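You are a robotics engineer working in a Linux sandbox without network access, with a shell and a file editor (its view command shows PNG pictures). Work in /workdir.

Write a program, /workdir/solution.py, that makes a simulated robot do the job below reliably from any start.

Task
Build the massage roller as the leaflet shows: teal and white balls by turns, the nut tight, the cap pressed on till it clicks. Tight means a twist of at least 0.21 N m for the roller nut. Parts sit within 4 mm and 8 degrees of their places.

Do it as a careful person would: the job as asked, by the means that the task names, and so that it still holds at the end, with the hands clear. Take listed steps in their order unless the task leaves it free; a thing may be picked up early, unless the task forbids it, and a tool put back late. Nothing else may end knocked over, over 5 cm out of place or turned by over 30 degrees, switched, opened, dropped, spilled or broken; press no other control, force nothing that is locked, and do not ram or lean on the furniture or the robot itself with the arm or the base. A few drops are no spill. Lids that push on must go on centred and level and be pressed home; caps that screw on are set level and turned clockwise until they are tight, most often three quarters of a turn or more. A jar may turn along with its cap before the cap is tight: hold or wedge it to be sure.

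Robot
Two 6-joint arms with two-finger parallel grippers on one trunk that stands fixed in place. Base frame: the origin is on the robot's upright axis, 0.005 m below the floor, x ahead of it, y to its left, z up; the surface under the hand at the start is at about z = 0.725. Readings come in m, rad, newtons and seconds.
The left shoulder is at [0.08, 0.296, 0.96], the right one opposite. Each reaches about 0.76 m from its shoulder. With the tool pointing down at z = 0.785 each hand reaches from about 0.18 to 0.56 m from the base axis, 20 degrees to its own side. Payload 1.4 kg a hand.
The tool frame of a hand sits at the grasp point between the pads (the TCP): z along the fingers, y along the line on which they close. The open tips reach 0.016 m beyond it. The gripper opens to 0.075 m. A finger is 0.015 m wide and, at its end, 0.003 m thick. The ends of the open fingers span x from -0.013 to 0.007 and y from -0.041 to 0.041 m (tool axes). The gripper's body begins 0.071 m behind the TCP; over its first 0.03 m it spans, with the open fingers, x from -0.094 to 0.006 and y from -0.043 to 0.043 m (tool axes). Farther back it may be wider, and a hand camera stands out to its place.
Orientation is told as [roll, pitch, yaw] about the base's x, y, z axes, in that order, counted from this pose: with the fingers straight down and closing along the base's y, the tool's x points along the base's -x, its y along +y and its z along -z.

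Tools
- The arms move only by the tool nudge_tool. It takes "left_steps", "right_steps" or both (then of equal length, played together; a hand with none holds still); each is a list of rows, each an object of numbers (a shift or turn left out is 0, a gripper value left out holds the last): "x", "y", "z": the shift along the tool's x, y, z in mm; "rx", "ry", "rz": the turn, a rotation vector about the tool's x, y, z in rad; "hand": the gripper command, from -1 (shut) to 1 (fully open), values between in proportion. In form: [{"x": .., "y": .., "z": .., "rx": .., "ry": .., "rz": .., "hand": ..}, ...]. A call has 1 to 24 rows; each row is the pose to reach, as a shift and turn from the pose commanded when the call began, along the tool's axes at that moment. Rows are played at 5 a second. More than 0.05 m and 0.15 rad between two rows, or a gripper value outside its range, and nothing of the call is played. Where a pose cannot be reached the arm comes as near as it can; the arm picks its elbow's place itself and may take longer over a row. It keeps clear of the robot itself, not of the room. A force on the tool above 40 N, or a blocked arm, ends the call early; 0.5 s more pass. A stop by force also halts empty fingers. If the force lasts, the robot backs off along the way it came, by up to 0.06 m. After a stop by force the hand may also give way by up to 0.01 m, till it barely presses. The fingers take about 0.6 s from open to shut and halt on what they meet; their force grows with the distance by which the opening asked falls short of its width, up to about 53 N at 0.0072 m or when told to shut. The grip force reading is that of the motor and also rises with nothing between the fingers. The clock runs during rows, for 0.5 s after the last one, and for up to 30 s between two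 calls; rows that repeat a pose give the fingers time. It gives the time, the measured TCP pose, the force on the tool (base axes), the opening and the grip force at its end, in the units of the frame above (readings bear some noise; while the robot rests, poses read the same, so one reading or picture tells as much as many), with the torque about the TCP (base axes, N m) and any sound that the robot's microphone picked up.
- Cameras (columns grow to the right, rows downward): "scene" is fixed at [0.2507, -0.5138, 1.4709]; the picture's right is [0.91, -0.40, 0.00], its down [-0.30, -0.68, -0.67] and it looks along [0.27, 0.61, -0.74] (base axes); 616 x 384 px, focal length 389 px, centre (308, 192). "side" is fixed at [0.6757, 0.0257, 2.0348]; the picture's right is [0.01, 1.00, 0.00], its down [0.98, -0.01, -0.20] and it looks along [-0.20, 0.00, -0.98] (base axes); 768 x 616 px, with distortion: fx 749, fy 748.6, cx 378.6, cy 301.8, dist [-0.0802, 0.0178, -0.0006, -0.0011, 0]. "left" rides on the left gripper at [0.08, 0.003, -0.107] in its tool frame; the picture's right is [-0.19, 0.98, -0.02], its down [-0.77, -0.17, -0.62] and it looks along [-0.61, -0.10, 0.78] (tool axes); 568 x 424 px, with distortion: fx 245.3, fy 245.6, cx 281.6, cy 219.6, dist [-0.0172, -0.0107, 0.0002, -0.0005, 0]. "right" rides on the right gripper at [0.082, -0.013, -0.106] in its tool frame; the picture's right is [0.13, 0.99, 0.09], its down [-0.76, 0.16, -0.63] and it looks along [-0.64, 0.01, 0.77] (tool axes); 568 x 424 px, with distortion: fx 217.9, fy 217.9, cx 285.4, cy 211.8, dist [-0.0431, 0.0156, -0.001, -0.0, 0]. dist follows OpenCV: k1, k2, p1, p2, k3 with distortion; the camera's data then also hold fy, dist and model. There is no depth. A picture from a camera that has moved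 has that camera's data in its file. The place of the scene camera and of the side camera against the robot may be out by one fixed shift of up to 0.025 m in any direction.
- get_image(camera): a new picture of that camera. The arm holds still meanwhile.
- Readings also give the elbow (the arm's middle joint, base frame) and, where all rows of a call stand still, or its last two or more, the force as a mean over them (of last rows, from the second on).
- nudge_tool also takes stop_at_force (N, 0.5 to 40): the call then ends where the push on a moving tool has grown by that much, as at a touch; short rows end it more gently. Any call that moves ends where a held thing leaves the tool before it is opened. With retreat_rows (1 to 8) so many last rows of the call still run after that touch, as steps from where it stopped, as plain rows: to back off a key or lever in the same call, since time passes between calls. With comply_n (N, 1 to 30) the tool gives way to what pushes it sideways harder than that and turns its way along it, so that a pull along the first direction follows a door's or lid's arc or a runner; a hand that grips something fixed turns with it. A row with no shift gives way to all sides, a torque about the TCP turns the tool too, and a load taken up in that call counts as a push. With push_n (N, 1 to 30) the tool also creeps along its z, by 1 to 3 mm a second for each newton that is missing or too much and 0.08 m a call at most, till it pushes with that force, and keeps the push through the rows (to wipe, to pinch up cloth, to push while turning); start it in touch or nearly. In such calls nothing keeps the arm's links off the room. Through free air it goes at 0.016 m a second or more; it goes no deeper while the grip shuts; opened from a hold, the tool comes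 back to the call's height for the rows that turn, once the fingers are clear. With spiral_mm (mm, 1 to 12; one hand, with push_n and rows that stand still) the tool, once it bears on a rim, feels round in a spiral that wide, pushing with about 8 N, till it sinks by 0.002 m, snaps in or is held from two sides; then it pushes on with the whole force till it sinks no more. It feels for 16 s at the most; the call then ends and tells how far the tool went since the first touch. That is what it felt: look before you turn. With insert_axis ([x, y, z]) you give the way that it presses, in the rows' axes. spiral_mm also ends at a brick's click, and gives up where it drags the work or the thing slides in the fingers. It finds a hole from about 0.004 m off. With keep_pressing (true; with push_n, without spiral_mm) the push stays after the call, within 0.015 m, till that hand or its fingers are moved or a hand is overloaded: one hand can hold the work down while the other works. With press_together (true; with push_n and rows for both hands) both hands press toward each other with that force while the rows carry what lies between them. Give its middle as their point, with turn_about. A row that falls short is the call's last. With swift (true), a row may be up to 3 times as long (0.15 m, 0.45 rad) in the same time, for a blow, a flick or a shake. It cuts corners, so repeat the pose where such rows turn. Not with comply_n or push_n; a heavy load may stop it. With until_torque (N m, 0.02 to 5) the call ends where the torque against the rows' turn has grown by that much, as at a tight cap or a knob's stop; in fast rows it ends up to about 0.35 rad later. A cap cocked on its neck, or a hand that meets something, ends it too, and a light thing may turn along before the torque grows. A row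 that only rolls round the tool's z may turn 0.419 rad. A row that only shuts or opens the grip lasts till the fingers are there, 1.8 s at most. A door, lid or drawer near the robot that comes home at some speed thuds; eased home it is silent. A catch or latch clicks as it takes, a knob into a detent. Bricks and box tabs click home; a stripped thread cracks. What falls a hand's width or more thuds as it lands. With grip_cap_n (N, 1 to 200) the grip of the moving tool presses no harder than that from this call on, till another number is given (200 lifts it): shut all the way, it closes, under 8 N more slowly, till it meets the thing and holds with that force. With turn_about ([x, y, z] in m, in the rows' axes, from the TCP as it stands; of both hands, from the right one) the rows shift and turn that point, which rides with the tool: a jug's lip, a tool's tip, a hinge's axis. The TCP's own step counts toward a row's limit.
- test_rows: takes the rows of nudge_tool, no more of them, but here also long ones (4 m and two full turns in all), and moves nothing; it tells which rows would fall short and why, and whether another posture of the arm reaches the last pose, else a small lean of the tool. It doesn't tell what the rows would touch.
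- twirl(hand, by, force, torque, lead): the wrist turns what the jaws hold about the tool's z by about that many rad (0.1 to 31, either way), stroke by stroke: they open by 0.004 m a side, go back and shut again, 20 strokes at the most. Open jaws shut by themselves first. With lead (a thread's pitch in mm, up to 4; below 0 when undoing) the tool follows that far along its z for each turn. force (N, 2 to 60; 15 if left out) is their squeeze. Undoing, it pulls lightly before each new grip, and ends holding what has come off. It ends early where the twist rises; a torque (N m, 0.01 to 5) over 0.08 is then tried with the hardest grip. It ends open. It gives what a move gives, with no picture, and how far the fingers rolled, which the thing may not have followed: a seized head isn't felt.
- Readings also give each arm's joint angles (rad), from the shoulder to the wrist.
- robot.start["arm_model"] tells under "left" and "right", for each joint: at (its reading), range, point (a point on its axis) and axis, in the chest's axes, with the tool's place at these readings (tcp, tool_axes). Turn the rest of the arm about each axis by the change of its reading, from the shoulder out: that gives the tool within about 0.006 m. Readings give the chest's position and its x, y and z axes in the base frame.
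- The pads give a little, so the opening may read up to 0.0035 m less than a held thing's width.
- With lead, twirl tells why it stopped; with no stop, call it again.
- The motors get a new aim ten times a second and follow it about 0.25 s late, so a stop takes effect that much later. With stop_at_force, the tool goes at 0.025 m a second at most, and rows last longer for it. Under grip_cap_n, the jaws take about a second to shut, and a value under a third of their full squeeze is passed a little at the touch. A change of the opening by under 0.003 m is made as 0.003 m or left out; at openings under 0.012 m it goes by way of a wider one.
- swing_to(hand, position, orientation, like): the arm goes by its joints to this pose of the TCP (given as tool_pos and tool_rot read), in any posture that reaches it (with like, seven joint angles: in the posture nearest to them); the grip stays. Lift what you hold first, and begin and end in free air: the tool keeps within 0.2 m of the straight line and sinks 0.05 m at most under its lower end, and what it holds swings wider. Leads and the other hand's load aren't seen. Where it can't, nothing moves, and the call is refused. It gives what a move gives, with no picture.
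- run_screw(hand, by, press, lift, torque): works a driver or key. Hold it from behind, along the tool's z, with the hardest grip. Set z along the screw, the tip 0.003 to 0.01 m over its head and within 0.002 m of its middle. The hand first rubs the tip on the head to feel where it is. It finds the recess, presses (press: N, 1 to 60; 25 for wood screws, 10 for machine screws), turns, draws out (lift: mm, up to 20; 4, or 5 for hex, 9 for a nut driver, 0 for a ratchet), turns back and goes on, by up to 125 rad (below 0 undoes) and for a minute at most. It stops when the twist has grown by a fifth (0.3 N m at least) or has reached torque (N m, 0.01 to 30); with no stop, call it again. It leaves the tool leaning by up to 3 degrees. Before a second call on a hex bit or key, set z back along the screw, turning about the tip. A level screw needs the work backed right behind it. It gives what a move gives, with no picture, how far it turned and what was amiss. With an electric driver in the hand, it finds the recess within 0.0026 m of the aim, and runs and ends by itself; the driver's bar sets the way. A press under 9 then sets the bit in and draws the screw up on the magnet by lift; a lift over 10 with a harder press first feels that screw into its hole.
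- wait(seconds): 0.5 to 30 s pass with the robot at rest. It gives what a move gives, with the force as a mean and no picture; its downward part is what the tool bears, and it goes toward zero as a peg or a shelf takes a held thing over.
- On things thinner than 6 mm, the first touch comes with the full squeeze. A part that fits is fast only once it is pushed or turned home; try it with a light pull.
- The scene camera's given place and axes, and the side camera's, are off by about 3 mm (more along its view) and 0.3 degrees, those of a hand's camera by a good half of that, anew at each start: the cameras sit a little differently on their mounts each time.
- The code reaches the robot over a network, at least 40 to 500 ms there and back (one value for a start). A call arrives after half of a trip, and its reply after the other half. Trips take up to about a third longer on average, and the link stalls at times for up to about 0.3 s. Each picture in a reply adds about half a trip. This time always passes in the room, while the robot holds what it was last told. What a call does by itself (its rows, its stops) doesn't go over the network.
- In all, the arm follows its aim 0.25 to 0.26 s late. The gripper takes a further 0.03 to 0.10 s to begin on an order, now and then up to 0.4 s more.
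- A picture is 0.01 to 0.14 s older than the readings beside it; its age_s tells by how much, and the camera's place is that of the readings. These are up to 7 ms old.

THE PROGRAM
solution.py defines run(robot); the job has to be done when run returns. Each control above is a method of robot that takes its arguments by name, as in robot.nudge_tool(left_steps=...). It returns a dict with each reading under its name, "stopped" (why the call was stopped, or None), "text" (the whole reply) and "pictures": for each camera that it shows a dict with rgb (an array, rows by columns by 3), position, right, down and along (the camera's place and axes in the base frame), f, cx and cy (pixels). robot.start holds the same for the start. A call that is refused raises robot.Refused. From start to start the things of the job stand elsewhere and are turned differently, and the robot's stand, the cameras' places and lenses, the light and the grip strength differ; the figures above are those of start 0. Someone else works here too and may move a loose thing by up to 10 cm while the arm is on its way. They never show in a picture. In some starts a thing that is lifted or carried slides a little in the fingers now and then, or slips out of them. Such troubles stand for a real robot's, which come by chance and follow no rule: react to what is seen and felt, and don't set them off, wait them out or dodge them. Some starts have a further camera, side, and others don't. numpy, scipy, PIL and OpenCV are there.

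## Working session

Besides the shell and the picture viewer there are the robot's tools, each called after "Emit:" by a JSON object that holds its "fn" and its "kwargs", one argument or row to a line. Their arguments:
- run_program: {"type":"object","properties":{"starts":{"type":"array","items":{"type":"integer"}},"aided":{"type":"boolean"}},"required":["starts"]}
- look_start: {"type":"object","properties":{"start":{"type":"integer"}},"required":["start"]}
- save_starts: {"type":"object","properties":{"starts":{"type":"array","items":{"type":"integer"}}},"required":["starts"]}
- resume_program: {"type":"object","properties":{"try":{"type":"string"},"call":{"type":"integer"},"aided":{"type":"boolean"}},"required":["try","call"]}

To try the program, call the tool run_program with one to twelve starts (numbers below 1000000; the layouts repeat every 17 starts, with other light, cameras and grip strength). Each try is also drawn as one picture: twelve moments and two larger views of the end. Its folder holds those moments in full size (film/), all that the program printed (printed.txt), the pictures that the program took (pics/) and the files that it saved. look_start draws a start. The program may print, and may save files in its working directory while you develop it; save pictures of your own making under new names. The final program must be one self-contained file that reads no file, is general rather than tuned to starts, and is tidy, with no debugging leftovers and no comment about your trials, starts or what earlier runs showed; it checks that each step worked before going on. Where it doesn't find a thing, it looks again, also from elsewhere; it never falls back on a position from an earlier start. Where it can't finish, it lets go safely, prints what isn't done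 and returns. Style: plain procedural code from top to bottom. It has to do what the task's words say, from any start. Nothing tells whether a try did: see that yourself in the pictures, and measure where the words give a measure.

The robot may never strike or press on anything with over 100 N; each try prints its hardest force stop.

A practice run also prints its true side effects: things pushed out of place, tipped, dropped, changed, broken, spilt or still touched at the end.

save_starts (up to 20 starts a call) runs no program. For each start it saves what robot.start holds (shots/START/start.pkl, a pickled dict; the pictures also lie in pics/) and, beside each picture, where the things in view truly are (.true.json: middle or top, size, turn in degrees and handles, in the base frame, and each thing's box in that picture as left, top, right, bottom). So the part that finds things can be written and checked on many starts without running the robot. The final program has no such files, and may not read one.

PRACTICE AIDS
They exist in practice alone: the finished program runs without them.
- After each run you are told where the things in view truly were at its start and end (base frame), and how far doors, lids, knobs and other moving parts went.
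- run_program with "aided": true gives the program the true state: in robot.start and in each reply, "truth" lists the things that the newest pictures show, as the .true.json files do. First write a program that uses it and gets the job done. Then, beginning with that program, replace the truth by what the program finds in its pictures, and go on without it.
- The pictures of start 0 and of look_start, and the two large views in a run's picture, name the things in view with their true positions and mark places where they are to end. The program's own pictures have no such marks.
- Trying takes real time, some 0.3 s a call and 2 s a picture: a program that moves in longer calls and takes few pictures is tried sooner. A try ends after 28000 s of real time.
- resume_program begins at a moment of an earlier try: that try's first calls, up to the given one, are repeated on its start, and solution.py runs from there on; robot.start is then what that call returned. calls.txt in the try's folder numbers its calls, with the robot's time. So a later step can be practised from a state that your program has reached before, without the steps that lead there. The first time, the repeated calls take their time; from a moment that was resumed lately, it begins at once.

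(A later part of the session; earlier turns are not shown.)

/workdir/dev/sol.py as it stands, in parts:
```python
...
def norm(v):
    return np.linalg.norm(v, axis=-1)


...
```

```bash
cd /workdir && cat dev/harness.py dev/calls.py dev/brief.sh dev/t27.py dev/z.py dev/ed.py
```

```text
"""recording wrapper for development runs"""
import os;os.environ['OMP_NUM_THREADS']=os.environ['OPENBLAS_NUM_THREADS']='1'
import pickle,time,sys,re,traceback
import numpy as np,cv2
cv2.setNumThreads(1)
np.set_printoptions(suppress=True,linewidth=200,precision=2)
KNOWN=re.compile(r'^(time_s|(left|right)_|chest |(left|right) joints allow)')
class Rec:
    def __init__(s,robot,n=0):
        s._r=robot;s.start=robot.start;s.Refused=robot.Refused;s.n=n;s.t=0;s.f=open('log.pkl','wb');s.txt=open('dev.txt','w')
    def note(s,*a):print('[%d %.0f]'%(s.n,s.t),*a,file=s.txt,flush=True)
    def put(s,tag,x):pickle.dump((tag,s.n,x),s.f);s.f.flush()
    def __getattr__(s,name):
        def call(**kw):
            s.n+=1
            try:r=getattr(s._r,name)(**kw)
            except s.Refused as e:s.note('REFUSED',name,e);raise
            s.t=r.get('time_s',s.t);s.put('call',(name,kw,{k:v for k,v in r.items() if k!='pictures'}))
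            extra=[l for l in r['text'].split('\n') if l.strip() and not KNOWN.match(l)]
            if extra and name!='get_image':s.note('REPLY',name,' | '.join(extra)[:400])
            return r
        return call
def small(v):
    return {k:x for k,x in v.items() if k not in('rgb','grey','free')}|{'free':cv2.imencode('.png',v['free'])[1]}
def state(cell):
    return {**{k:v for k,v in cell.items() if k not in('robot','views')},'arms':[{k:v for k,v in a.items() if k not in('robot','other')} for a in cell['arms']]}
def attach(sol,robot,n=0):
    R=Rec(robot,n);sol.note=R.note;sol.put=R.put
    def wrap(name):
        f=getattr(sol,name)
        def g(*a,**k):
            v=f(*a,**k)
            if v:v['n']=R.n;R.put('view',small(v))
            else:R.note('no view',name)
            return v
        setattr(sol,name,g)
    wrap('look');wrap('look_from_above')
    sol.mark=lambda cell,tag='':(R.note('MARK',tag,'cpu %.0f'%time.process_time()),R.put('state',state(cell)))
    return R
def load(path):
    out=[]
    with open(path+'/log.pkl','rb') as f:
        while True:
            try: out.append(pickle.load(f))
            except Exception: return out
def full(v):
    v=dict(v);v['rgb']=np.float32(cv2.imread(v['file'])[...,::-1]);v['grey']=v['rgb']@np.float32([.3,.5,.2]);v['free']=cv2.imdecode(v['free'],0);return v
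def views(path):
    import glob
    L=load(path);N=[n for t,n,x in L if t=='call' and x[0]=='get_image'];F=sorted(glob.glob(path+'/pics/*.png'),key=lambda f:int(os.path.basename(f).split('_')[0]))
    F=dict(zip(N,F[-len(N):]));return [dict(x,file=F[n]) for t,n,x in L if t=='view']
def restore(path,n,R):
    cell=[x for t,m,x in load(path) if t=='state' and m==n][-1];cell['robot']=R
    for a,b in zip(cell['arms'],cell['arms'][::-1]):a['robot']=R;a['other']=b
    return cell
def replay(sol,path,cell):
    import glob,json
    L=load(path);C=[(n,x) for t,n,x in L if t=='call'];N=[n for n,x in C if x[0]=='get_image']
    F=dict(zip(N,sorted(glob.glob(path+'/pics/*.png'),key=lambda f:int(os.path.basename(f).split('_')[0]))[-len(N):]));out=[]
    class Fake:
        def get_image(s,camera):
            j=json.load(open(F[n][:-4]+'.json'));j['rgb']=cv2.imread(F[n])[...,::-1];return {'pictures':{camera:j}}
    cell['robot']=Fake()
    for n,x in C:
        if x[0]!='get_image':[sol.take_reading(a,x[2]) for a in cell['arms']]
        elif x[1]['camera']!='scene':out.append(dict(sol.look(cell,cell['arms'][x[1]['camera']=='right']),n=n))
    return out
from viz import *
import harness as H
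p='runs/'+sys.argv[1];n0,n1=map(int,sys.argv[2:4]);L=H.load(p)
cell=H.restore(p,([m for t,m,x in L if t=='state' and m<=n0] or [m for t,m,x in L if t=='state'])[-1],None)
for t,n,x in L:
    if t=='call' and n0<=n<=n1:
        if x[0]=='get_image':continue
        for a in cell['arms']:
            take_reading(a,x[2]);h=a['hand']
            if h+'_steps' in x[1] or x[1].get('hand')==h:
                T=tool_now(a);print(n,x[0][:5],h[0],len(x[1].get(h+'_steps',[])),T[:3,3].round(1),'z',T[:3,2],'q',a['q'],'F',x[2][h+'_force'],round(a['gap'],1),x[2]['stopped'] or '')
print(a['range'])
#!/bin/bash
# brief.sh run : mishaps with their context
cd /workdir; for r in "$@"; do echo "== $r feel $(grep -c FEEL runs/$r/dev.txt) retry $(grep -c RETRY runs/$r/dev.txt) slid $(grep -c SLID runs/$r/dev.txt) mishap $(grep -c MISHAP runs/$r/dev.txt) twist $(grep -c TWIST runs/$r/dev.txt) oncap $(grep -c 'ON CAP' runs/$r/dev.txt) $(grep MARK runs/$r/dev.txt | tail -1)"
dev/show.sh $r '\]   |MARK|NUT|trimmed|SURVEY' | sed -E 's/array//g; s/[()]//g; s/ ,/,/g' | awk '/PLAN/{if(f)printf "%s",b; b="";f=0} {b=b $0 "\n"} /MISHAP|RETRY|SLID|TWIST|NOT DOWN|ON CAP|REFUSED/{f=1} /REPLY/&&!/heard: snap/{f=1} END{if(f)printf "%s",b}' | cut -c1-170; done
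from viz import *
import harness as H,time
p='runs/'+sys.argv[1]
L=H.load(p);V={v['n']:v for v in H.views(p)}
ims=[]
for n in map(int,sys.argv[2:]):
    st=([x for t,m,x in L if t=='state' and m<=n] or [x for t,m,x in L if t=='state'][:1])[-1]
    ims.append(over(H.full(V[n]),st['fitted']+st['loose']))
mont(ims,3,'v/a.png')
from viz import *
import harness as H
V={v['n']:v for v in H.views('runs/'+sys.argv[1])};p=eval(sys.argv[2]);h=float(sys.argv[3]);ims=[]
for n in map(int,sys.argv[4:]):
    for m in(n-1,n):
        v=H.full(V[m]);print(m,v['camera'],v['T'][:3,3].round(),v['score'])
        ims.append(zoom(v,p,h,130/h,[circle(vec(*p),UP,3.9,12)],text=m,gain=1.2))
mont(ims,6,'v/a.png')
def sub(p,*pairs):
    import glob
    p=glob.glob('/workdir/src/%s*'%p)[0] if p[0].isdigit() else p
    s=open(p).read()
    for a,b in pairs:
        assert s.count(a)==1,(s.count(a),a)
        s=s.replace(a,b)
    open(p,'w').write(s)
def func(name,new):
    """replace a top-level function"""
    import glob,re
    for p in glob.glob('/workdir/src/*.py'):
        s=open(p).read();m=re.search(r'^def %s\(.*?\n(?=\n\n\S|\Z)'%name,s,re.S|re.M)
        if m:open(p,'w').write(s[:m.start()]+new.strip('\n')+'\n'+s[m.end():] if new.strip() else s[:m.start()-2]+s[m.end():]);return
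    raise KeyError(name)
```

```bash
cd /workdir && grep -E "  base |REPLY|PLAN|SITS|entered|MISHAP" runs/024_start4/dev.txt | cut -c1-150 | awk 'NR>18' | head -50
```

```text
[298 642]   base 0.5298681053757592 [-0.19 -0.3 ] 1
[311 665]   base 0.5377219516705576 [-0.13 -0.16] -5
[322 685]   base 0.5334335197413558 [-0.07 -0.09] -1
[333 706]   base 0.5593721772902738 [0.35 0.13] 3
[336 711]   base 0.54563706044421 [-0.07 -0.2 ] 0
[339 714]   base 0.5581630400971292 [ 0.2  -0.05] -4
[345 722] entered [-0.07 -0.3  -5.84]
[352 734]   base 0.560184841753265 [0.2  0.07] 6
[352 734] SITS rod 0.5896352371874108 [ 0.76  0.2  -1.4 ]
[357 750] PLAN ('left', 'teal ball', array([-17.28, 243.38,  15.32]), np.float64(1.0), array([-20.7,  20.7,  42.1]), array([ 0.6 , -0.16, -0.79, 30.  
[371 784]   base 0.5199665857084275 [ 0.42 -0.42] 3
[374 789]   base 0.5221305352205163 [ 0.41 -0.22] 3
[394 830]   base 0.5075854806827335 [ 0.49 -0.24] 3
[406 852]   base 0.5070076849263225 [ 0.61 -0.05] 3
[426 893]   base 0.5104427384551669 [ 0.59 -0.33] 3
[442 924]   base 0.5158617464435837 [ 0.5  -0.37] 2
[458 958]   base 0.5102373982955736 [ 0.5 -0.3] 3
[471 982]   base 0.5034288250134709 [ 0.57 -0.23] 3
[485 1012]   base 0.5256544944405822 [ 0.55 -0.26] 2
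[499 1042]   base 0.5223754047728885 [ 0.58 -0.3 ] 1
[514 1071]   base 0.5226907788701612 [ 0.64 -0.32] 2
[541 1123]   base 0.5304824134374004 [ 0.68 -0.51] 3
[554 1147]   base 0.5299711778268753 [ 0.67 -0.71] 2
[565 1167]   base 0.5315573412127463 [ 0.65 -0.65] 2
[577 1189]   base 0.5287671914452605 [ 0.72 -0.53] 2
[594 1224]   base 0.5143912103901843 [ 0.68 -0.69] 0
[602 1238]   base 0.5384416868627959 [ 0.71 -0.66] 2
[642 1311]   base 0.5231357786677284 [ 0.82 -0.71] 2
[653 1331]   base 0.522499565597702 [ 0.82 -0.76] 3
[682 1388]   base 0.5229466167032195 [ 1.13 -0.5 ] 7
[685 1392]   base 0.5198707609073799 [ 1.07 -0.67] 3
[689 1398]   base 0.532045388300356 [ 1.19 -0.5 ] 6
[692 1401]   base 0.5501856096967128 [ 1.12 -0.61] 4
[696 1406] entered [-1.36  0.53 -8.36]
[701 1417]   base 0.5250848576323526 [ 1.47 -0.43] 10
[701 1417] SITS teal ball 0.789082419139201 [0.82 0.09 0.05]
[706 1433] PLAN ('right', 'cap', array([   8.51, -260.62,    4.14]), np.float64(0.8553808289494903), array([  0. ,   0. , 165.3]), array([ 0.75, -1.73
[721 1471]   base 0.5443319125481554 [ 1.17 -1.3 ] -3
[724 1475]   base 0.5621341731006332 [ 1.03 -0.96] -5
[739 1507]   base 0.5676999052848479 [ 1.01 -0.92] -6
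[748 1525]   base 0.5614868434615726 [ 1.   -0.93] -4
[755 1544] REPLY nudge_tool heard: snap
[759 1549]   base 0.38701335094280054 [-0.74  1.35] 39
[765 1560]   base 0.181930476930708 [-0.77  2.49] 18
[774 1578]   base 0.16008184723477498 [-2.72  4.45] 35
[783 1595]   base 0.16291025238531318 [-0.86 -0.11] -29
[792 1612]   base 0.16578800771332416 [-5.96  1.15] 8
[801 1630]   base 0.1646263245462777 [-5.82 -0.24] -13
[811 1649]   base 0.15536497530893606 [-2.02 -0.05] 9
[820 1666]   base 0.18203446399044101 [-5.04  5.13] 79
```

View /workdir/runs/024_start4/film.png

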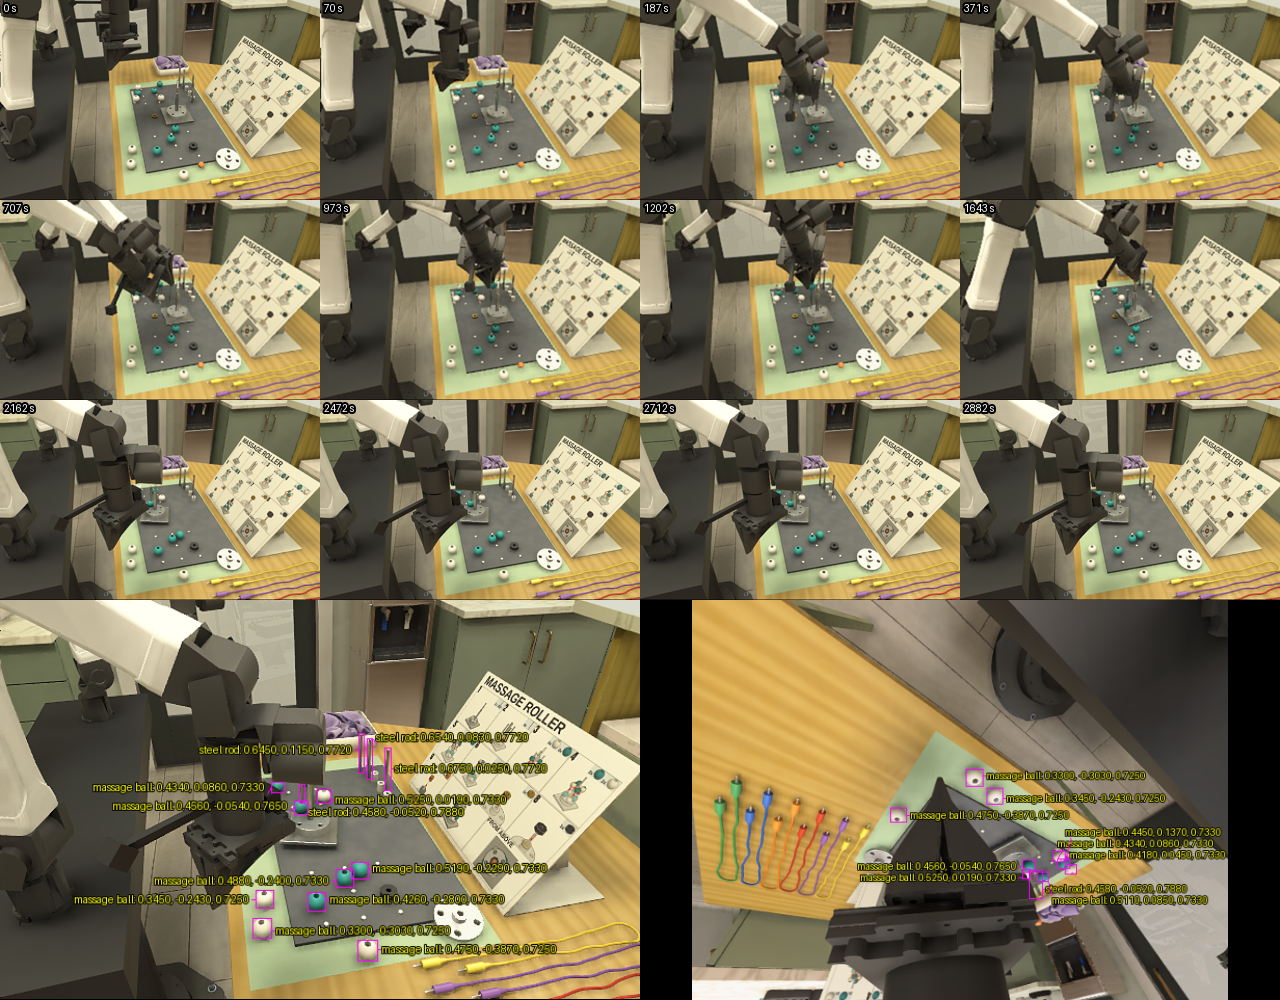

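```bash
cd /workdir && awk '/TRIAL cap 5 v2/{f=1} f' runs/024_start4/dev.txt | grep -vE "  trim|  sink" | sed -E 's/array//g; s/np.float64//g' | cut -c1-260 | head -50
```

```text
[924 1894] TRIAL cap 5 v2 9 [ 0.04 -8.59 -2.03]
[929 1903]   held 0.6619817236780199 [-1.67 -1.53 -4.09  0.   -0.    0.67] wide -0.000830486713719325 [ 1.  0. -0.  0.  0.  0.] [243, 237]
[929 1903]   base 0.11152991656119615 [-0.91  1.98] -20
[929 1903] MISHAP
[930 1910] SET DOWN [   0.01   -0.      1.   -131.75   54.75    8.05]
[966 2002]   base 0.4148258040790828 [-87.03  19.75] -245
[966 2002] SURVEY 12 16 [('di', 101, -260, 12, (1.0), (0.5)), ('te', -117, -183, 15, (1.0), (0.81)), ('te', -58, -139, 15, (1.0), (0.76)), ('te', -133, 183, 15, (1.0), (0.72)), ('te', -27, -126, 15, (0.6), (0.7)), ('te', -55, 187, 15, (1.0), (0.68)), ('wh', -1
[966 2002] MARK part cpu 84
[966 2002] PLAN None
[966 2002] MISHAP
[993 2084]   base 0.3617281908358155 [-86.22  20.3 ] -217
[993 2084] SURVEY 12 16 [('di', 101, -260, 12, (1.0), (0.45)), ('te', -117, -183, 15, (1.0), (0.81)), ('te', -58, -139, 15, (1.0), (0.76)), ('te', -133, 183, 15, (1.0), (0.71)), ('te', -55, 187, 15, (1.0), (0.69)), ('te', -27, -126, 15, (0.6), (0.67)), ('wh', 
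[993 2084] MARK part cpu 106
[993 2084] PLAN None
[993 2084] MISHAP
[1018 2162]   base 0.3306736338077758 [-86.81  20.02] -232
[1018 2162] SURVEY 11 16 [('di', 101, -260, 12, (1.0), (0.47)), ('te', -117, -183, 15, (1.0), (0.77)), ('te', -58, -139, 15, (1.0), (0.74)), ('te', -133, 183, 15, (1.0), (0.71)), ('te', -55, 187, 15, (1.0), (0.7)), ('te', -27, -126, 16, (0.6), (0.68)), ('wh', 
[1018 2162] MARK part cpu 125
[1018 2162] PLAN None
[1018 2162] MISHAP
[1047 2245]   base 0.4037638699591532 [-86.8  20. ] -236
[1047 2245] SURVEY 13 17 [('di', 101, -260, 13, (1.0), (0.49)), ('te', -117, -183, 15, (1.0), (0.78)), ('te', -133, 183, 15, (1.0), (0.72)), ('te', -58, -139, 14, (1.0), (0.72)), ('te', -27, -126, 15, (0.6), (0.66)), ('te', -55, 187, 15, (1.0), (0.63)), ('wh',
[1047 2245] MARK part cpu 144
[1047 2245] PLAN None
[1047 2245] MISHAP
[1072 2323]   base 0.40134425376232735 [-86.03  20.36] -223
[1072 2323] SURVEY 11 17 [('di', 102, -260, 12, (1.0), (0.44)), ('te', -117, -183, 15, (1.0), (0.78)), ('te', -58, -139, 15, (1.0), (0.73)), ('te', -133, 183, 15, (1.0), (0.72)), ('te', -55, 187, 15, (1.0), (0.68)), ('te', -27, -126, 15, (0.6), (0.64)), ('wh',
[1072 2323] MARK part cpu 162
[1072 2323] PLAN None
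[1072 2323] MISHAP
[1097 2398]   base 0.37184458740595067 [-86.63  20.02] -210
[1097 2398] SURVEY 11 16 [('di', 101, -260, 12, (1.0), (0.47)), ('te', -117, -183, 15, (1.0), (0.75)), ('te', -133, 183, 15, (1.0), (0.72)), ('te', -58, -139, 15, (1.0), (0.7)), ('te', -55, 187, 15, (1.0), (0.7)), ('te', -27, -126, 15, (0.6), (0.67)), ('wh', -
[1097 2398] MARK part cpu 178
[1097 2398] PLAN None
[1097 2398] MISHAP
[1122 2472]   base 0.32114788444298153 [-85.95  19.92] -214
[1122 2472] SURVEY 11 17 [('di', 101, -260, 12, (1.0), (0.47)), ('te', -117, -183, 15, (1.0), (0.77)), ('te', -133, 183, 15, (1.0), (0.71)), ('te', -58, -139, 15, (1.0), (0.71)), ('te', -27, -126, 15, (0.6), (0.69)), ('te', -55, 187, 15, (1.0), (0.66)), ('wh',
[1122 2472] MARK part cpu 198
[1122 2472] PLAN None
[1122 2472] MISHAP
[1151 2556]   base 0.4170421442812794 [-86.12  20.43] -238
[1151 2556] SURVEY 13 16 [('di', 101, -260, 12, (1.0), (0.46)), ('te', -117, -183, 14, (1.0), (0.79)), ('te', -58, -139, 15, (1.0), (0.74)), ('te', -133, 183, 15, (1.0), (0.69)), ('te', -27, -126, 15, (0.6), (0.64)), ('te', -55, 187, 15, (1.0), (0.61)), ('wh',
[1151 2556] MARK part cpu 220
[1151 2556] PLAN None
[1151 2556] MISHAP
[1176 2634]   base 0.37726503433685454 [-85.65  20.51] -200
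[1176 2634] SURVEY 11 16 [('di', 102, -260, 12, (1.0), (0.45)), ('te', -117, -183, 15, (1.0), (0.78)), ('te', -58, -139, 15, (1.0), (0.74)), ('te', -133, 183, 15, (1.0), (0.71)), ('te', -27, -126, 15, (0.6), (0.66)), ('te', -55, 187, 15, (1.0), (0.59)), ('wh',
[1176 2634] MARK part cpu 240
[1176 2634] PLAN None
[1176 2634] MISHAP
```

```bash
cd /workdir && cat > dev/t60.py <<'E'
import re,sys,numpy as np,glob
np.set_printoptions(suppress=True,precision=1,linewidth=200)
def vecs(l):return [np.array(x.split(),float) for x in re.findall(r'\[([-\d. e]+)\]',l.split(']',1)[1])]
for r in('024_start4','024_start12'):
    last=None
    for l in open(f'runs/{r}/dev.txt'):
        if '  sink' in l:last=vecs(l)[0]
        if 'TRIAL ball' in l:print(r,l.split('TRIAL')[1].strip(),'from axis %.1f'%np.hypot(last[0]+20.2,last[1]-20.4))
D=[]
for f in glob.glob('runs/023*/dev.txt'):
    for l in open(f):
        if 'PLAN (' in l:
            kind=l.split("'")[3];a=re.findall(r'array\(\[([^\]]*)\]',l);seat=np.array(a[1].split(','),float)
        if '  base' in l:base=vecs(l)[0]
        if 'trimmed by' in l:mouth=vecs(l)[-1]
        if 'entered' in l and 'ball' in kind:
            m=vecs(l)[0];D.append((np.hypot(*m[:2]),np.hypot(*(m+mouth-seat)[:2]-base),np.hypot(*(mouth-seat)[:2]-base),m[2]))
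D=np.array(D);print(D[np.argsort(-D[:,1])][:12].T);print(D[np.argsort(-D[:,0])][:12].T);print(np.percentile(D[:,2],[50,90,100]))
E
python dev/t60.py
```

```text
024_start4 ball 0 v0 9 [10.62 -0.59 -3.3 ] from axis 10.7
024_start4 ball 0 v1 0 [ -0.49  -1.75 -12.12] from axis 2.4
024_start4 ball 0 v2 9 [10.4  -0.1  -3.42] from axis 10.6
024_start4 ball 1 v0 1 [ 10.46   3.23 -14.27] from axis 11.0
024_start4 ball 1 v1 9 [ 6.16  1.32 -2.63] from axis 8.3
024_start4 ball 1 v2 0 [ 1.02  3.64 -8.13] from axis 7.0
024_start4 ball 2 v0 2 [ 8.41  2.71 -8.42] from axis 9.6
024_start4 ball 2 v1 9 [ 5.27  0.37 -2.77] from axis 6.2
024_start4 ball 2 v2 1 [  9.96   2.53 -14.58] from axis 11.1
024_start4 ball 3 v0 9 [ 9.44  0.82 -3.26] from axis 10.9
024_start4 ball 3 v1 0 [-5.92 -0.52 -7.07] from axis 1.7
024_start4 ball 3 v2 0 [-3.82  0.06 -6.37] from axis 3.0
024_start4 ball 4 v0 0 [-3.63 -2.54 -9.47] from axis 3.6
024_start4 ball 4 v1 9 [ 5.01 -1.81 -3.58] from axis 6.9
024_start4 ball 4 v2 0 [-3.11 -2.4  -9.84] from axis 3.3
024_start4 ball 5 v0 9 [ 8.64 -1.33 -3.63] from axis 10.5
024_start4 ball 5 v1 0 [-1.86 -3.72 -6.  ] from axis 2.4
024_start4 ball 5 v2 9 [ 6.81 -3.22 -4.27] from axis 11.3
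024_start12 ball 0 v0 9 [ 7.99  0.73 -0.53] from axis 9.9
024_start12 ball 0 v1 9 [ 6.45  0.11 -0.73] from axis 7.3
024_start12 ball 0 v2 9 [ 8.31 -1.18 -0.99] from axis 9.5
024_start12 ball 1 v0 9 [ 8.89  1.81 -1.6 ] from axis 10.7
024_start12 ball 1 v1 9 [ 5.97  0.65 -1.04] from axis 7.9
024_start12 ball 1 v2 9 [ 9.42  2.46 -0.79] from axis 11.4
024_start12 ball 2 v0 9 [ 5.71  0.49 -2.16] from axis 7.5
024_start12 ball 2 v1 9 [ 3.98 -0.98 -1.53] from axis 5.8
024_start12 ball 2 v2 9 [ 8.93  1.76 -1.01] from axis 10.8
024_start12 ball 3 v0 0 [-4.97 -1.47 -8.68] from axis 3.6
024_start12 ball 3 v1 0 [-5.08  1.16 -5.94] from axis 3.3
024_start12 ball 3 v2 0 [-4.64 -0.83 -8.33] from axis 2.7
024_start12 ball 4 v0 9 [ 5.91 -1.21 -0.86] from axis 8.1
024_start12 ball 4 v1 9 [ 2.94 -1.75 -1.32] from axis 5.5
024_start12 ball 4 v2 9 [ 6.41 -2.08 -0.94] from axis 8.5
024_start12 ball 5 v0 9 [ 7.04 -1.66 -0.85] from axis 9.5
024_start12 ball 5 v1 9 [ 5.14 -2.42 -1.43] from axis 7.5
024_start12 ball 5 v2 9 [ 8.04 -1.01 -0.94] from axis 9.7
[[  2.8   4.    2.9   5.2   2.7   1.7   4.5   3.2   2.8   3.3   2.9   3.6]
 [  6.1   5.3   4.9   4.7   4.7   4.6   4.6   4.4   4.4   4.2   4.2   4.1]
 [  3.4   1.3   2.2   0.5   2.3   3.1   0.1   1.3   1.6   1.6   1.2   0.8]
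 [-10.1  -8.6  -9.1 -12.8 -10.   -6.3 -14.  -12.3 -11.3  -9.9  -7.2 -11.8]]
[[  5.2   4.5   4.2   4.    3.6   3.6   3.4   3.4   3.3   3.3   3.2   3.2]
 [  4.7   4.6   4.1   5.3   4.1   3.7   3.9   3.8   4.2   3.5   3.1   4.4]
 [  0.5   0.1   0.4   1.3   0.8   0.1   0.5   0.7   1.6   1.6   1.7   1.3]
 [-12.8 -14.   -5.8  -8.6 -11.8  -6.8  -7.9  -8.1  -9.9 -12.5 -10.1 -12.3]]
[0.9 1.7 3.4]
```

```bash
cd /workdir && cat > dev/t60.py <<'E'
import re,sys,numpy as np,glob,collections
np.set_printoptions(suppress=True,precision=1,linewidth=200)
def vecs(l):return [np.array(x.split(),float) for x in re.findall(r'\[([-\d. e]+)\]',l.split(']',1)[1])]
D=collections.defaultdict(list);S=collections.defaultdict(list)
for f in glob.glob('runs/%s*/dev.txt'%sys.argv[1]):
    for l in open(f):
        if 'PLAN (' in l:
            kind=l.split("'")[3];a=re.findall(r'array\(\[([^\]]*)\]',l);seat=np.array(a[1].split(','),float)
        if '  base' in l:base=vecs(l)[0]
        if 'trimmed by' in l:mouth=vecs(l)[-1]
        if 'entered' in l:
            m=vecs(l)[0];D[kind.split()[-1]].append((np.hypot(*m[:2]),np.hypot(*(m+mouth-seat)[:2]-base),m[2]))
        if 'SITS' in l:S[kind].append((float(l.split('[')[1].split()[-1]),np.linalg.norm(vecs(l)[0])))
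for k,d in D.items():
    d=np.array(d);print(k,len(d));print(d[np.argsort(-d[:,1])][:10].T)
np.set_printoptions(precision=2)
for k,d in S.items():
    d=np.array(d);print('sits',k,len(d),np.sort(d[:,0])[:6],np.sort(d[:,1])[-6:])
E
python dev/t60.py 023
```

```text
rod 32
[[  2.1   1.6   1.6   2.3   0.9   1.4   1.7   0.9   1.5   0.9]
 [  1.7   1.7   1.6   1.4   1.3   1.1   1.1   1.1   1.1   1. ]
 [ -5.9  -6.5  -7.8  -7.2  -5.9  -5.1 -11.8  -8.5  -5.3  -5.5]]
ball 83
[[  2.8   4.    2.9   5.2   2.7   1.7   4.5   3.2   2.8   3.3]
 [  6.1   5.3   4.9   4.7   4.7   4.6   4.6   4.4   4.4   4.2]
 [-10.1  -8.6  -9.1 -12.8 -10.   -6.3 -14.  -12.3 -11.3  -9.9]]
disc 6
[[  1.6   1.6   0.6   1.6   0.9   0.8]
 [  2.    1.5   1.4   1.2   1.2   0.9]
 [-13.1 -15.7  -8.8 -12.1  -6.1  -5.6]]
washer 6
[[  1.6   1.3   0.8   1.    0.6   0.8]
 [  1.8   1.6   1.3   1.2   0.9   0.4]
 [ -6.2  -7.3  -7.8  -7.2 -10.9  -9. ]]
nut 6
[[  1.2   1.6   0.6   0.9   0.4   0.5]
 [  1.8   1.4   1.1   1.1   0.6   0.6]
 [-11.1 -10.2  -7.8  -5.9 -10.7  -9.8]]
cap 6
[[ 2.2  0.8  0.6  0.5  0.5  0.6]
 [ 2.6  1.5  0.3  0.3  0.2  0.1]
 [-6.2 -6.2 -6.8 -6.4 -8.6 -6.7]]
sits rod 32 [0.41 0.41 0.45 0.46 0.48 0.48] [1.24 1.28 1.3  1.44 1.61 1.72]
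sits teal ball 42 [0.67 0.71 0.73 0.73 0.74 0.74] [0.96 0.99 1.02 1.19 1.42 1.42]
sits white ball 41 [0.51 0.53 0.54 0.55 0.58 0.58] [0.98 1.02 1.06 1.38 1.46 1.7 ]
sits disc 6 [0.55 0.55 0.58 0.58 0.59 0.67] [0.19 0.19 0.29 0.61 0.84 1.6 ]
sits washer 6 [0.56 0.6  0.63 0.64 0.69 0.7 ] [0.38 0.56 0.64 0.71 0.87 1.35]
sits nut 6 [0.64 0.67 0.68 0.69 0.69 0.74] [0.17 0.39 0.46 0.51 0.95 1.47]
sits cap 6 [0.7  0.71 0.71 0.72 0.73 0.76] [0.4  0.44 0.48 0.79 0.81 1.78]
```

```bash
cd /workdir && cat src/33_shapes.py src/35_find.py
```

```text
# ---------------------------------------------------------------- fitting a shape to pictures

def hides(shape, T, points, eye, margin):
    """Which points the shape, grown by margin, covers as seen from eye."""
    p = apply(inverse(T), points)
    d = apply(inverse(T), eye) - p + 1e-9
    covered = np.zeros(len(p), bool)
    for radius, low, high in shape["solids"] + shape.get("cone", []):
        metric = vec(1, 1, shape.get("sphere", 0))
        a, b, c = (d * d) @ metric, (p * d) @ metric, (p * p) @ metric - (radius + margin) ** 2
        root = np.sqrt(np.maximum(b * b - a * c, 0))
        ends = np.sort((vec(low - margin, high + margin) - p[:, 2:]) / d[:, 2:], 1).clip(0, 1)
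        covered |= np.maximum((-b - root) / a, ends[:, 0]) < np.minimum((-b + root) / a, ends[:, 1])
    return covered


def edges(shape, T, eye):
    """Points on a shape's rims, holes and outline from eye, with the edges' directions."""
    e = apply(inverse(T), eye)
    rings = [(vec(x, y, z), UP, radius, 16) for x, y, z, radius in shape["rims"]]
    rows = []
    for radius, low, high in shape["solids"]:
        if shape.get("sphere"):
            share, out = (radius / norm(e)) ** 2, circle(0, unit(e), 1, 48)
            rows.append(np.c_[share * e + np.sqrt(1 - share) * radius * out, np.cross(unit(e), out)])
            continue
        rings += [(z * UP, UP, radius, 64 if radius > 20 else 32 if radius > 7 else 12) for z in (low, high)]
        for side in (-1, 1):
            out = rot(side * np.arccos(radius / max(norm(e[:2]), radius)) * UP) @ unit(e * (1, 1, 0))
            line = radius * out + np.linspace(low, high, 42 if high - low > 45 else 7)[1:-1, None] * UP
            rows.append(np.c_[line, np.tile(side * UP, (len(line), 1))])
    for centre, axis, radius, count in rings:
        out = circle(0, axis, 1, count)
        rows.append(np.c_[centre + radius * out, np.cross(axis, out)])
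    for out in circle(0, UP, 1, 4) if shape.get("foot") else []:
        along = np.cross(UP, out)
        line = FOOT_HALF * (out + np.linspace(-0.95, 0.95, 40)[:, None] * along)
        rows.append(np.c_[line + FOOT_TOP * (out @ e < FOOT_HALF) * UP, np.tile(along, (len(line), 1))])
    rows = np.vstack(rows)
    return apply(T, rows[:, :3]), rows[:, 3:] @ T[:3, :3].T


def edge_peaks(view, points, directions, reach):
    """Pixels and normals of these edge points, and the offsets and strengths of the edges near each."""
    pixels = project(view, points)
    normals = unit(project(view, points + 0.1 * directions) - pixels)[:, ::-1] * [-1, 1]
    offsets = np.arange(-reach - 1.5, reach + 1.51, 0.5)
    colours = profiles(view, pixels, normals, offsets)
    slope = norm(rise(colours @ TONES))
    a, b, c = slope[:, :-2], slope[:, 1:-1], slope[:, 2:]
    contrast = (b / (colours[:, 3:-3] @ LUMA + 60)) ** 2 * (b > a) * (b >= c)
    fraction = np.clip(0.5 * (a - c) / np.minimum(a - 2 * b + c, -1e-6), -0.5, 0.5)
    return pixels, normals, offsets[3:-3] + 0.5 * fraction, contrast / (contrast + 0.08)


def edge_evidence(views, shape, T, freedom, others, width):
    """For each edge point in sight: how far each freedom moves it, and the edges found near it."""
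    found = []
    for view in views:
        eye = view["T"][:3, 3]
        points, directions = edges(shape, T, eye)
        seen = in_sight(view, project(view, points)) & ~hides(shape, T, points, eye, -0.2)
        for other in others:
            if seen.any() and norm(np.cross(other["T"][:3, 3] - eye, unit(T[:3, 3] - eye))) < 170:
                seen &= ~hides(SHAPES[other["kind"]], other["T"], points, eye, 0.4)
        if seen.sum() > 3:
            points, directions = points[seen], directions[seen]
            pixels, normals, offsets, strengths = edge_peaks(view, points, directions, width)
            ray = unit(T[:3, 3] - eye)      # a shape's apparent size is too rough a guide to its distance
            sideways = freedom[:, None, :3] @ (np.eye(3) - np.outer(ray, ray) * (not shape.get("foot")))
            moved = points + 1e-3 * (sideways + np.cross(freedom[:, None, 3:], points - T[:3, 3]))
            found.append((1e3 * ((project(view, moved) - pixels) * normals).sum(2).T, offsets, strengths))
    return [np.vstack(column) for column in zip(*found)]


def fit_shape(views, shape, guess, freedom, others=()):
    """Fits a shape to the edges in the pictures. Each row of freedom is a likely change of its pose.

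    Returns the pose and the share of its edges that the pictures confirm.
    """
    found = edge_evidence(views, shape, guess, freedom, others, 14)
    if not found:
        return guess, 0.0
    J, offsets, strengths = found
    rows, x, random = np.arange(len(J))[:, None], np.zeros(len(freedom)), np.random.default_rng(0)
    padded = np.pad(strengths, ((0, 0), (6, 6)))
    worth = np.max([np.roll(padded, k, 1) * (1 - (k / 5) ** 2) for k in range(-4, 5)], 0)
    for scale in (1.4, 0.7, 0.25):
        trials = np.vstack([x, x + scale * random.normal(size=(250 * len(x), len(x)))])
        index = np.clip(2 * J @ trials.T + worth.shape[1] / 2, 0, worth.shape[1] - 1).astype(int)
        x = trials[(worth[rows, index].mean(0) - 0.006 * (trials ** 2).sum(1)).argmax()]
    for blur in (1.2, 0.7):
        found = edge_evidence(views, shape, changed(guess, x @ freedom), freedom, others, 3)
        if not found:
            return guess, 0.0
        J, offsets, strengths = found
        offsets, rows = offsets + (J @ x)[:, None], np.arange(len(J))
        for _ in range(4):
            weights = strengths * np.exp(-0.5 * ((offsets - (J @ x)[:, None]) / blur) ** 2)
            best = weights.argmax(1)
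            weight = weights[rows, best]
            certainty = J.T @ (J * weight[:, None]) + np.eye(len(x))
            x = np.linalg.solve(certainty, J.T @ (weight * offsets[rows, best]))
    return changed(guess, x @ freedom), weight.sum() / (len(J) + 4)


def shifts(x, y, z):
    return np.diag(vec(x, y, z, 0, 0, 0))[:3]


def turn(axis, angle):
    return np.r_[0, 0, 0, angle * np.asarray(axis)][None]


def tilts(angle):
    return np.vstack([turn((1, 0, 0), angle), turn((0, 1, 0), angle)])


def beads(shape):
    """Spheres (x, y, z, radius) that line a shape's sides and top."""
    if shape.get("sphere"):
        return vec((0, 0, 0, 15.2))
    rows = []
    for radius, low, high in shape["solids"]:
        size = min(radius if radius < 9 else 4.5, max((high - low) / 2, 2.5))
        rings = [(z, radius - size) for z in np.linspace(high - size, low + size, max(int((high - low) / size), 1))]
        for z, ring in rings + [(high - size, ring) for ring in np.arange(radius - 2.4 * size, 0, -1.4 * size)]:
            rows += [(*p, size) for p in circle(z * UP, UP, ring, int(5 * ring / size) + 1)]
    return np.unique(np.round(rows, 1), axis=0)


BEADS = {kind: beads(shape) for kind, shape in SHAPES.items()}


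def beads_at(kind, T):
    return np.c_[apply(T, BEADS[kind][:, :3]), BEADS[kind][:, 3]]


def spacing(a, b):
    """The least gap between two sets of spheres."""
    return (cdist(a[:, :3], b[:, :3]) - a[:, 3:] - b[:, 3]).min(initial=999)


# ---------------------------------------------------------------- finding the loose parts

MAP_STEP = 1.25
MAP = np.mgrid[-275:180:MAP_STEP, -365:365:MAP_STEP, 0:1].squeeze().transpose(1, 2, 0)
MAP_LEVELS = (-4, 0, 4, 6, 8, 13, 15.5, 19, 27)
SPHERE = {"solids": [(14.9, -16, 16)], "rims": [], "sphere": True}


def ground_level(p):
    on_board = (p[..., 0] > BOARD[0]) & (p[..., 0] < BOARD[1]) & (np.abs(p[..., 1]) < BOARD[2])
    return np.where(on_board, 0.0, TABLE_Z)


def edge_image(view, pixels):
    """The edges in a resampled picture, as complex numbers of twice their angle, and where it is valid."""
    pixels = np.ascontiguousarray(pixels, np.float32)
    image = cv2.remap(view["rgb"] @ TONES, pixels, None, cv2.INTER_LINEAR)
    free = cv2.erode(cv2.remap(view["free"], pixels, None, cv2.INTER_NEAREST), np.ones((5, 5)))
    slope = (cv2.Sobel(image, -1, 0, 1) + 1j * cv2.Sobel(image, -1, 1, 0)) ** 2 @ np.ones(3, np.float32)
    return free * slope / (np.abs(slope) + 0.24 * (image[..., 0] + 96) ** 2), free


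def edge_map(views, z):
    """The edges that the pictures agree on at height z, as seen from above."""
    total, weights = 0, 0.05
    coarse = cv2.resize(MAP, None, fx=0.25, fy=0.25, interpolation=cv2.INTER_AREA) + z * UP
    for view in views:
        away = view["T"][:3, 3] - coarse
        detail = (view["f"][0] * away[..., 2] / norm(away) ** 2).clip(0, 0.8) ** 2
        layers = cv2.resize(np.float32(np.dstack([project(view, coarse), detail])), MAP.shape[1::-1])
        found, free = edge_image(view, layers[..., :2])
        total, weights = total + layers[..., 2] * found, weights + layers[..., 2] * free
    return total / weights


def shape_map(layers, shape, T):
    """How well the shape, with the axes and height of T, fits the layered edge maps at each place."""
    eye = vec(0.01, 0, 9000)
    points, directions = edges(shape, T, eye)
    seen = ~hides(shape, T, points, eye, -0.2) & ~hides(shape, T, points + 3 * UP, eye, 0.1)
    seen &= np.abs(directions[:, 2]) < 0.5
    points, angles = points[seen], -(directions[seen, 0] + 1j * directions[seen, 1]) ** 2
    half = int(np.abs(points[:, :2]).max() / MAP_STEP) + 3
    x, y = np.exp(-0.5 * (np.arange(-half, half + 1)[:, None] * MAP_STEP - points.T[:2, None]) ** 2)
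    levels = np.abs(points[:, 2:] - list(layers)).argmin(1)
    score = 0
    for k, layer in enumerate(layers.values()):
        if (levels == k).any():
            kernel = (x * angles * (levels == k)) @ y.T / (x.sum(0) @ y.sum(0))
            score += cv2.filter2D(layer.real, -1, kernel.real) + cv2.filter2D(layer.imag, -1, kernel.imag)
    return score


def standing_rod_map(views):
    """How well two upright edges, a rod's width apart, rise from each place."""
    total, count = 0, 30
    lean, heading = np.mgrid[0:1.6:0.008, -np.pi:np.pi:0.004]
    sphere = np.dstack([np.sin(lean) * np.cos(heading), np.sin(lean) * np.sin(heading), -np.cos(lean)])
    for view in views:
        eye = view["T"][:3, 3]
        found, free = edge_image(view, project(view, eye + 100 * sphere))
        sums = np.float32(np.dstack([-found.real.clip(None, 0.2), free]) * (lean > 0.3)[..., None]).cumsum(0)
        away = MAP - eye
        far, toward = norm(away[..., :2]) + 1, np.arctan2(away[..., 1], away[..., 0]) + np.pi
        left, right = (np.subtract(*[cv2.remap(
            sums, np.float32((toward + side / far) / 0.004), np.float32(np.arctan2(far, eye[2] - z) / 0.008),
            cv2.INTER_LINEAR, borderMode=cv2.BORDER_REPLICATE) for z in (100, 5)]) for side in (-3.8, 3.8))
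        total, count = total + np.minimum(left, right)[..., 0], count + left[..., 1]
    return total / count


def peaks(score, least, count):
    """The best places of a map, with their scores."""
    best = (score >= cv2.dilate(score, np.ones((11, 11)))) & (score > least)
    order = np.argsort(-score[best])[:count]
    return list(zip(score[best][order], MAP[best][order]))


def resting_pose(kind, R):
    """The pose of a part with these axes that rests on the ground at the origin."""
    depth = -edges(SHAPES[kind], pose(R, 0), vec(9000, 3000, 0))[0][:, 2].min()
    return pose(R, (13.9 if "ball" in kind else depth) * UP)


def lying(yaw):
    return rot(yaw * UP) @ rot(vec(0, np.pi / 2, 0))


def likely_poses(layers, kind):
    """Poses at which parts of this kind may rest, standing rods apart."""
    ways = {"base": [rot(yaw * UP) for yaw in np.arange(0, np.pi / 2, 0.04)],
            "disc": [rot(yaw * UP) for yaw in np.arange(0, np.pi / 2, 0.1)],
            "rod": [lying(yaw) for yaw in np.arange(0, np.pi, 0.04)],
            "cap": [np.eye(3), FINGERS_DOWN] + [lying(yaw) for yaw in np.arange(0, 2 * np.pi, 0.4)],
            "nut": [np.eye(3), FINGERS_DOWN]}.get(kind, [np.eye(3)])
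    found = []
    for R, level in itertools.product(ways, (0.0, TABLE_Z)):
        T = shifted(resting_pose(kind, R), level * UP)
        score = shape_map(layers, SHAPES[kind], T) * (ground_level(MAP) == level)
        found += [(fit, shifted(T, p)) for fit, p in peaks(score, 0.1, 30)]
    poses = []
    for _, T in sorted(found, key=lambda f: -f[0]):
        if len(poses) < 60 and sum(norm(T[:3, 3] - other[:3, 3]) < 20 for other in poses) < min(len(ways), 3):
            if kind != "rod" or not on_outline(T):
                poses.append(T)
    return poses


def on_outline(T):
    """Whether a lying rod at this pose would run along an edge of the board, the mat or the foot."""
    ends = apply(T, [-45 * UP, 45 * UP])
    lines = [BOARD[:2] + MAT[:2] + (-FOOT_HALF, FOOT_HALF), np.outer((-1, 1), (BOARD[2], MAT[2], FOOT_HALF)).ravel()]
    return any((np.abs(ends[:, k, None] - lines[k]) < 5.5).all(0).any() for k in (0, 1))


def tint(views, T, kind):
    """A part's colour in the pictures against the board's: brightness, red over green, green over blue."""
    radius, _, top = max(SHAPES[kind]["solids"])
    points = apply(T, circle(0 * UP if kind not in ("disc", "washer", "nut") else top * UP, UP, 0.65 * radius, 12))
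    colours = [np.ones((1, 3))]
    for view in views:
        pixels = project(view, points)
        colours.append(sample(view["rgb"], pixels)[in_sight(view, pixels)] / view["board"])
    logs = np.log(np.vstack(colours) + 0.05)
    return np.median(np.c_[logs @ LUMA, -np.diff(logs)], 0)


def bore_of_ball(views, centre):
    """The direction of a ball's bore, from where its surface is darkest against the ring round it."""
    z = np.linspace(0, 1, 1500)[:, None]
    axes = np.sqrt(1 - z ** 2) * np.cos(np.arange(1500)[:, None] * 2.39996 - (0, np.pi / 2, 0)) * (1, 1, 0) + z * UP
    a = unit(np.cross(axes, vec(0.1, 1, -0.01)))
    ring = np.array([np.cos(t) * a + np.sin(t) * np.cross(axes, a) for t in np.arange(8) * np.pi / 4])
    total, weights = 0, 1.0
    for view, end in itertools.product(views, (1, -1)):
        inner, outer = (project(view, centre + end * height * axes + radius * ring)
                        for radius, height in ((3.6, 13.7), (7.6, 13.0)))
        toward = view["T"][:3, 3] - centre
        weight = (end * axes @ unit(toward) - 0.35).clip(0, 0.3) * in_sight(view, outer).all(0) * 600 / norm(toward)
        contrast = np.log((sample(view["grey"], outer) + 10) / (sample(view["grey"], inner) + 10))
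        total, weights = total + weight * np.tanh(contrast / 0.4).mean(0), weights + weight
    score = total / weights
    return axes[score.argmax()]


def hollowness(views, T, end):
    """How much darker the middle of a cap's end is than its rim; a middling value if no picture shows that end."""
    total, weights = 0.02, 0.1
    for view in views:
        inner, outer = (project(view, apply(T, circle(8 * end * UP, UP, radius, 12))) for radius in (2, 6))
        weight = max(end * T[:3, 2] @ unit(view["T"][:3, 3] - T[:3, 3]) - 0.3, 0) * in_sight(view, outer).all()
        total += weight * np.log((sample(view["grey"], outer).mean() + 10) / (sample(view["grey"], inner).mean() + 10))
        weights += weight
    return total / weights


def with_axis(T, axis):
    """The pose turned the shortest way till its z lies along axis."""
    return changed(T, np.r_[0, 0, 0, unit(np.cross(T[:3, 2], axis) + 1e-9) * np.arccos(np.clip(T[:3, 2] @ axis, -1, 1))])


def nearest_views(views, point, count):
    views = [view for view in views if in_sight(view, project(view, point[None]))[0]]
    return sorted(views, key=lambda view: norm(view["T"][:3, 3] - point) / view["f"][0])[:count]


def has_colour(views, kind, T):
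    _, colour, leeway = KIT[kind]
    return (np.abs(tint(views, T, kind) - colour) < leeway).all()


def examine(views, kind, guess, others):
    """The loose part of this kind near the guess, with how well the pictures bear it out."""
    views, shape = nearest_views(views, guess[:3, 3], 8), SHAPES[kind]
    if not views or not has_colour(views, kind, guess):
        return {"kind": kind, "T": guess, "support": 0.0}
    if "ball" in kind:
        guess = fit_shape(views, SPHERE, guess, shifts(2, 2, 1), others)[0]
        bore = bore_of_ball(views, guess[:3, 3])
        guess = with_axis(guess, UP if bore[2] > np.cos(0.25) else bore)
    T, support = fit_shape(views, shape, guess, np.vstack([shifts(1.5, 1.5, 0.5), turn(UP, 0.04)]), others)
    if "ball" not in kind and support > 0.15:
        leaning, freedom = T, np.vstack([shifts(1.5, 1.5, 1.5), turn(UP, 0.03), tilts(2.5 / np.max(shape["solids"]))])
        for _ in range(2):
            leaning, better = fit_shape(views, shape, leaning, freedom, others)
        if better > support + 0.08:
            T, support = leaning, better - 0.08
    if kind == "cap" and hollowness(views, T, 1) > hollowness(views, T, -1):
        support = 0.0
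    return {"kind": kind, "T": T, "support": support}


def overlaps(part, others):
    own = beads_at(part["kind"], part["T"])
    return any(spacing(own, beads_at(other["kind"], other["T"])) < -3 for other in others
               if norm(other["T"][:3, 3] - part["T"][:3, 3]) < 170)


def moved_along(fitted, T):
    """The fitted parts as they stand with the first of them, the base, at T."""
    return [dict(part, T=T @ np.linalg.solve(fitted[0]["T"], part["T"])) for part in fitted]


def find_base(cell, views, guesses=()):
    """Notes where the base, which stands loose on the board, is now; False if the pictures don't show it."""
    fitted, fits = cell["fitted"], []
    views = nearest_views(views, fitted[0]["T"][:3, 3], 6) if len(views) > 6 else views
    for guess in [fitted[0]["T"], *guesses]:
        twist = difference(fitted[0]["T"], guess)[5]
        guess = changed(guess, turn(UP, wrap(twist, np.pi / 2) - twist)[0])
        fits.append(fit_shape(views, SHAPES["base"], guess, np.vstack([shifts(2, 2, 0)[:2], turn(UP, 0.04)]),
                              moved_along(fitted, guess)[1:] + held_parts(cell)))
    T, support = max(fits, key=lambda fit: fit[1])
    note('  base', support, T[:2, 3], round(1e3 * rotvec(T[:3, :3])[2]))
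    if support > 0.3:
        cell["fitted"] = moved_along(fitted, T)
    return support > 0.3


def find_parts(views, layers, fitted):
    """The loose parts that the pictures show, as many of each kind as are not yet fitted."""
    parts = list(fitted)
    for kind, standing in [(kind, kind == "rod") for kind in KIT] + [("rod", False)]:
        wanted = len(parts) + KIT[kind][0] - sum(part["kind"] == kind for part in parts)
        if len(parts) == wanted:
            continue
        if standing:
            guesses = [pose(np.eye(3), p + (ground_level(p) + 53) * UP) for _, p in peaks(standing_rod_map(views), 0.1, 12)]
        else:
            guesses = likely_poses(layers, kind)
        found = [examine(views, kind, T, parts) for T in guesses if not overlaps({"kind": kind, "T": T}, parts)]
        for part in sorted(found, key=lambda part: -part["support"] - 0.05 * part["T"][2, 2]):
            if len(parts) < wanted and part["support"] > (0.2 if "ball" in kind else 0.33) and not overlaps(part, parts):
                parts.append(part)
    return parts[len(fitted):]
```

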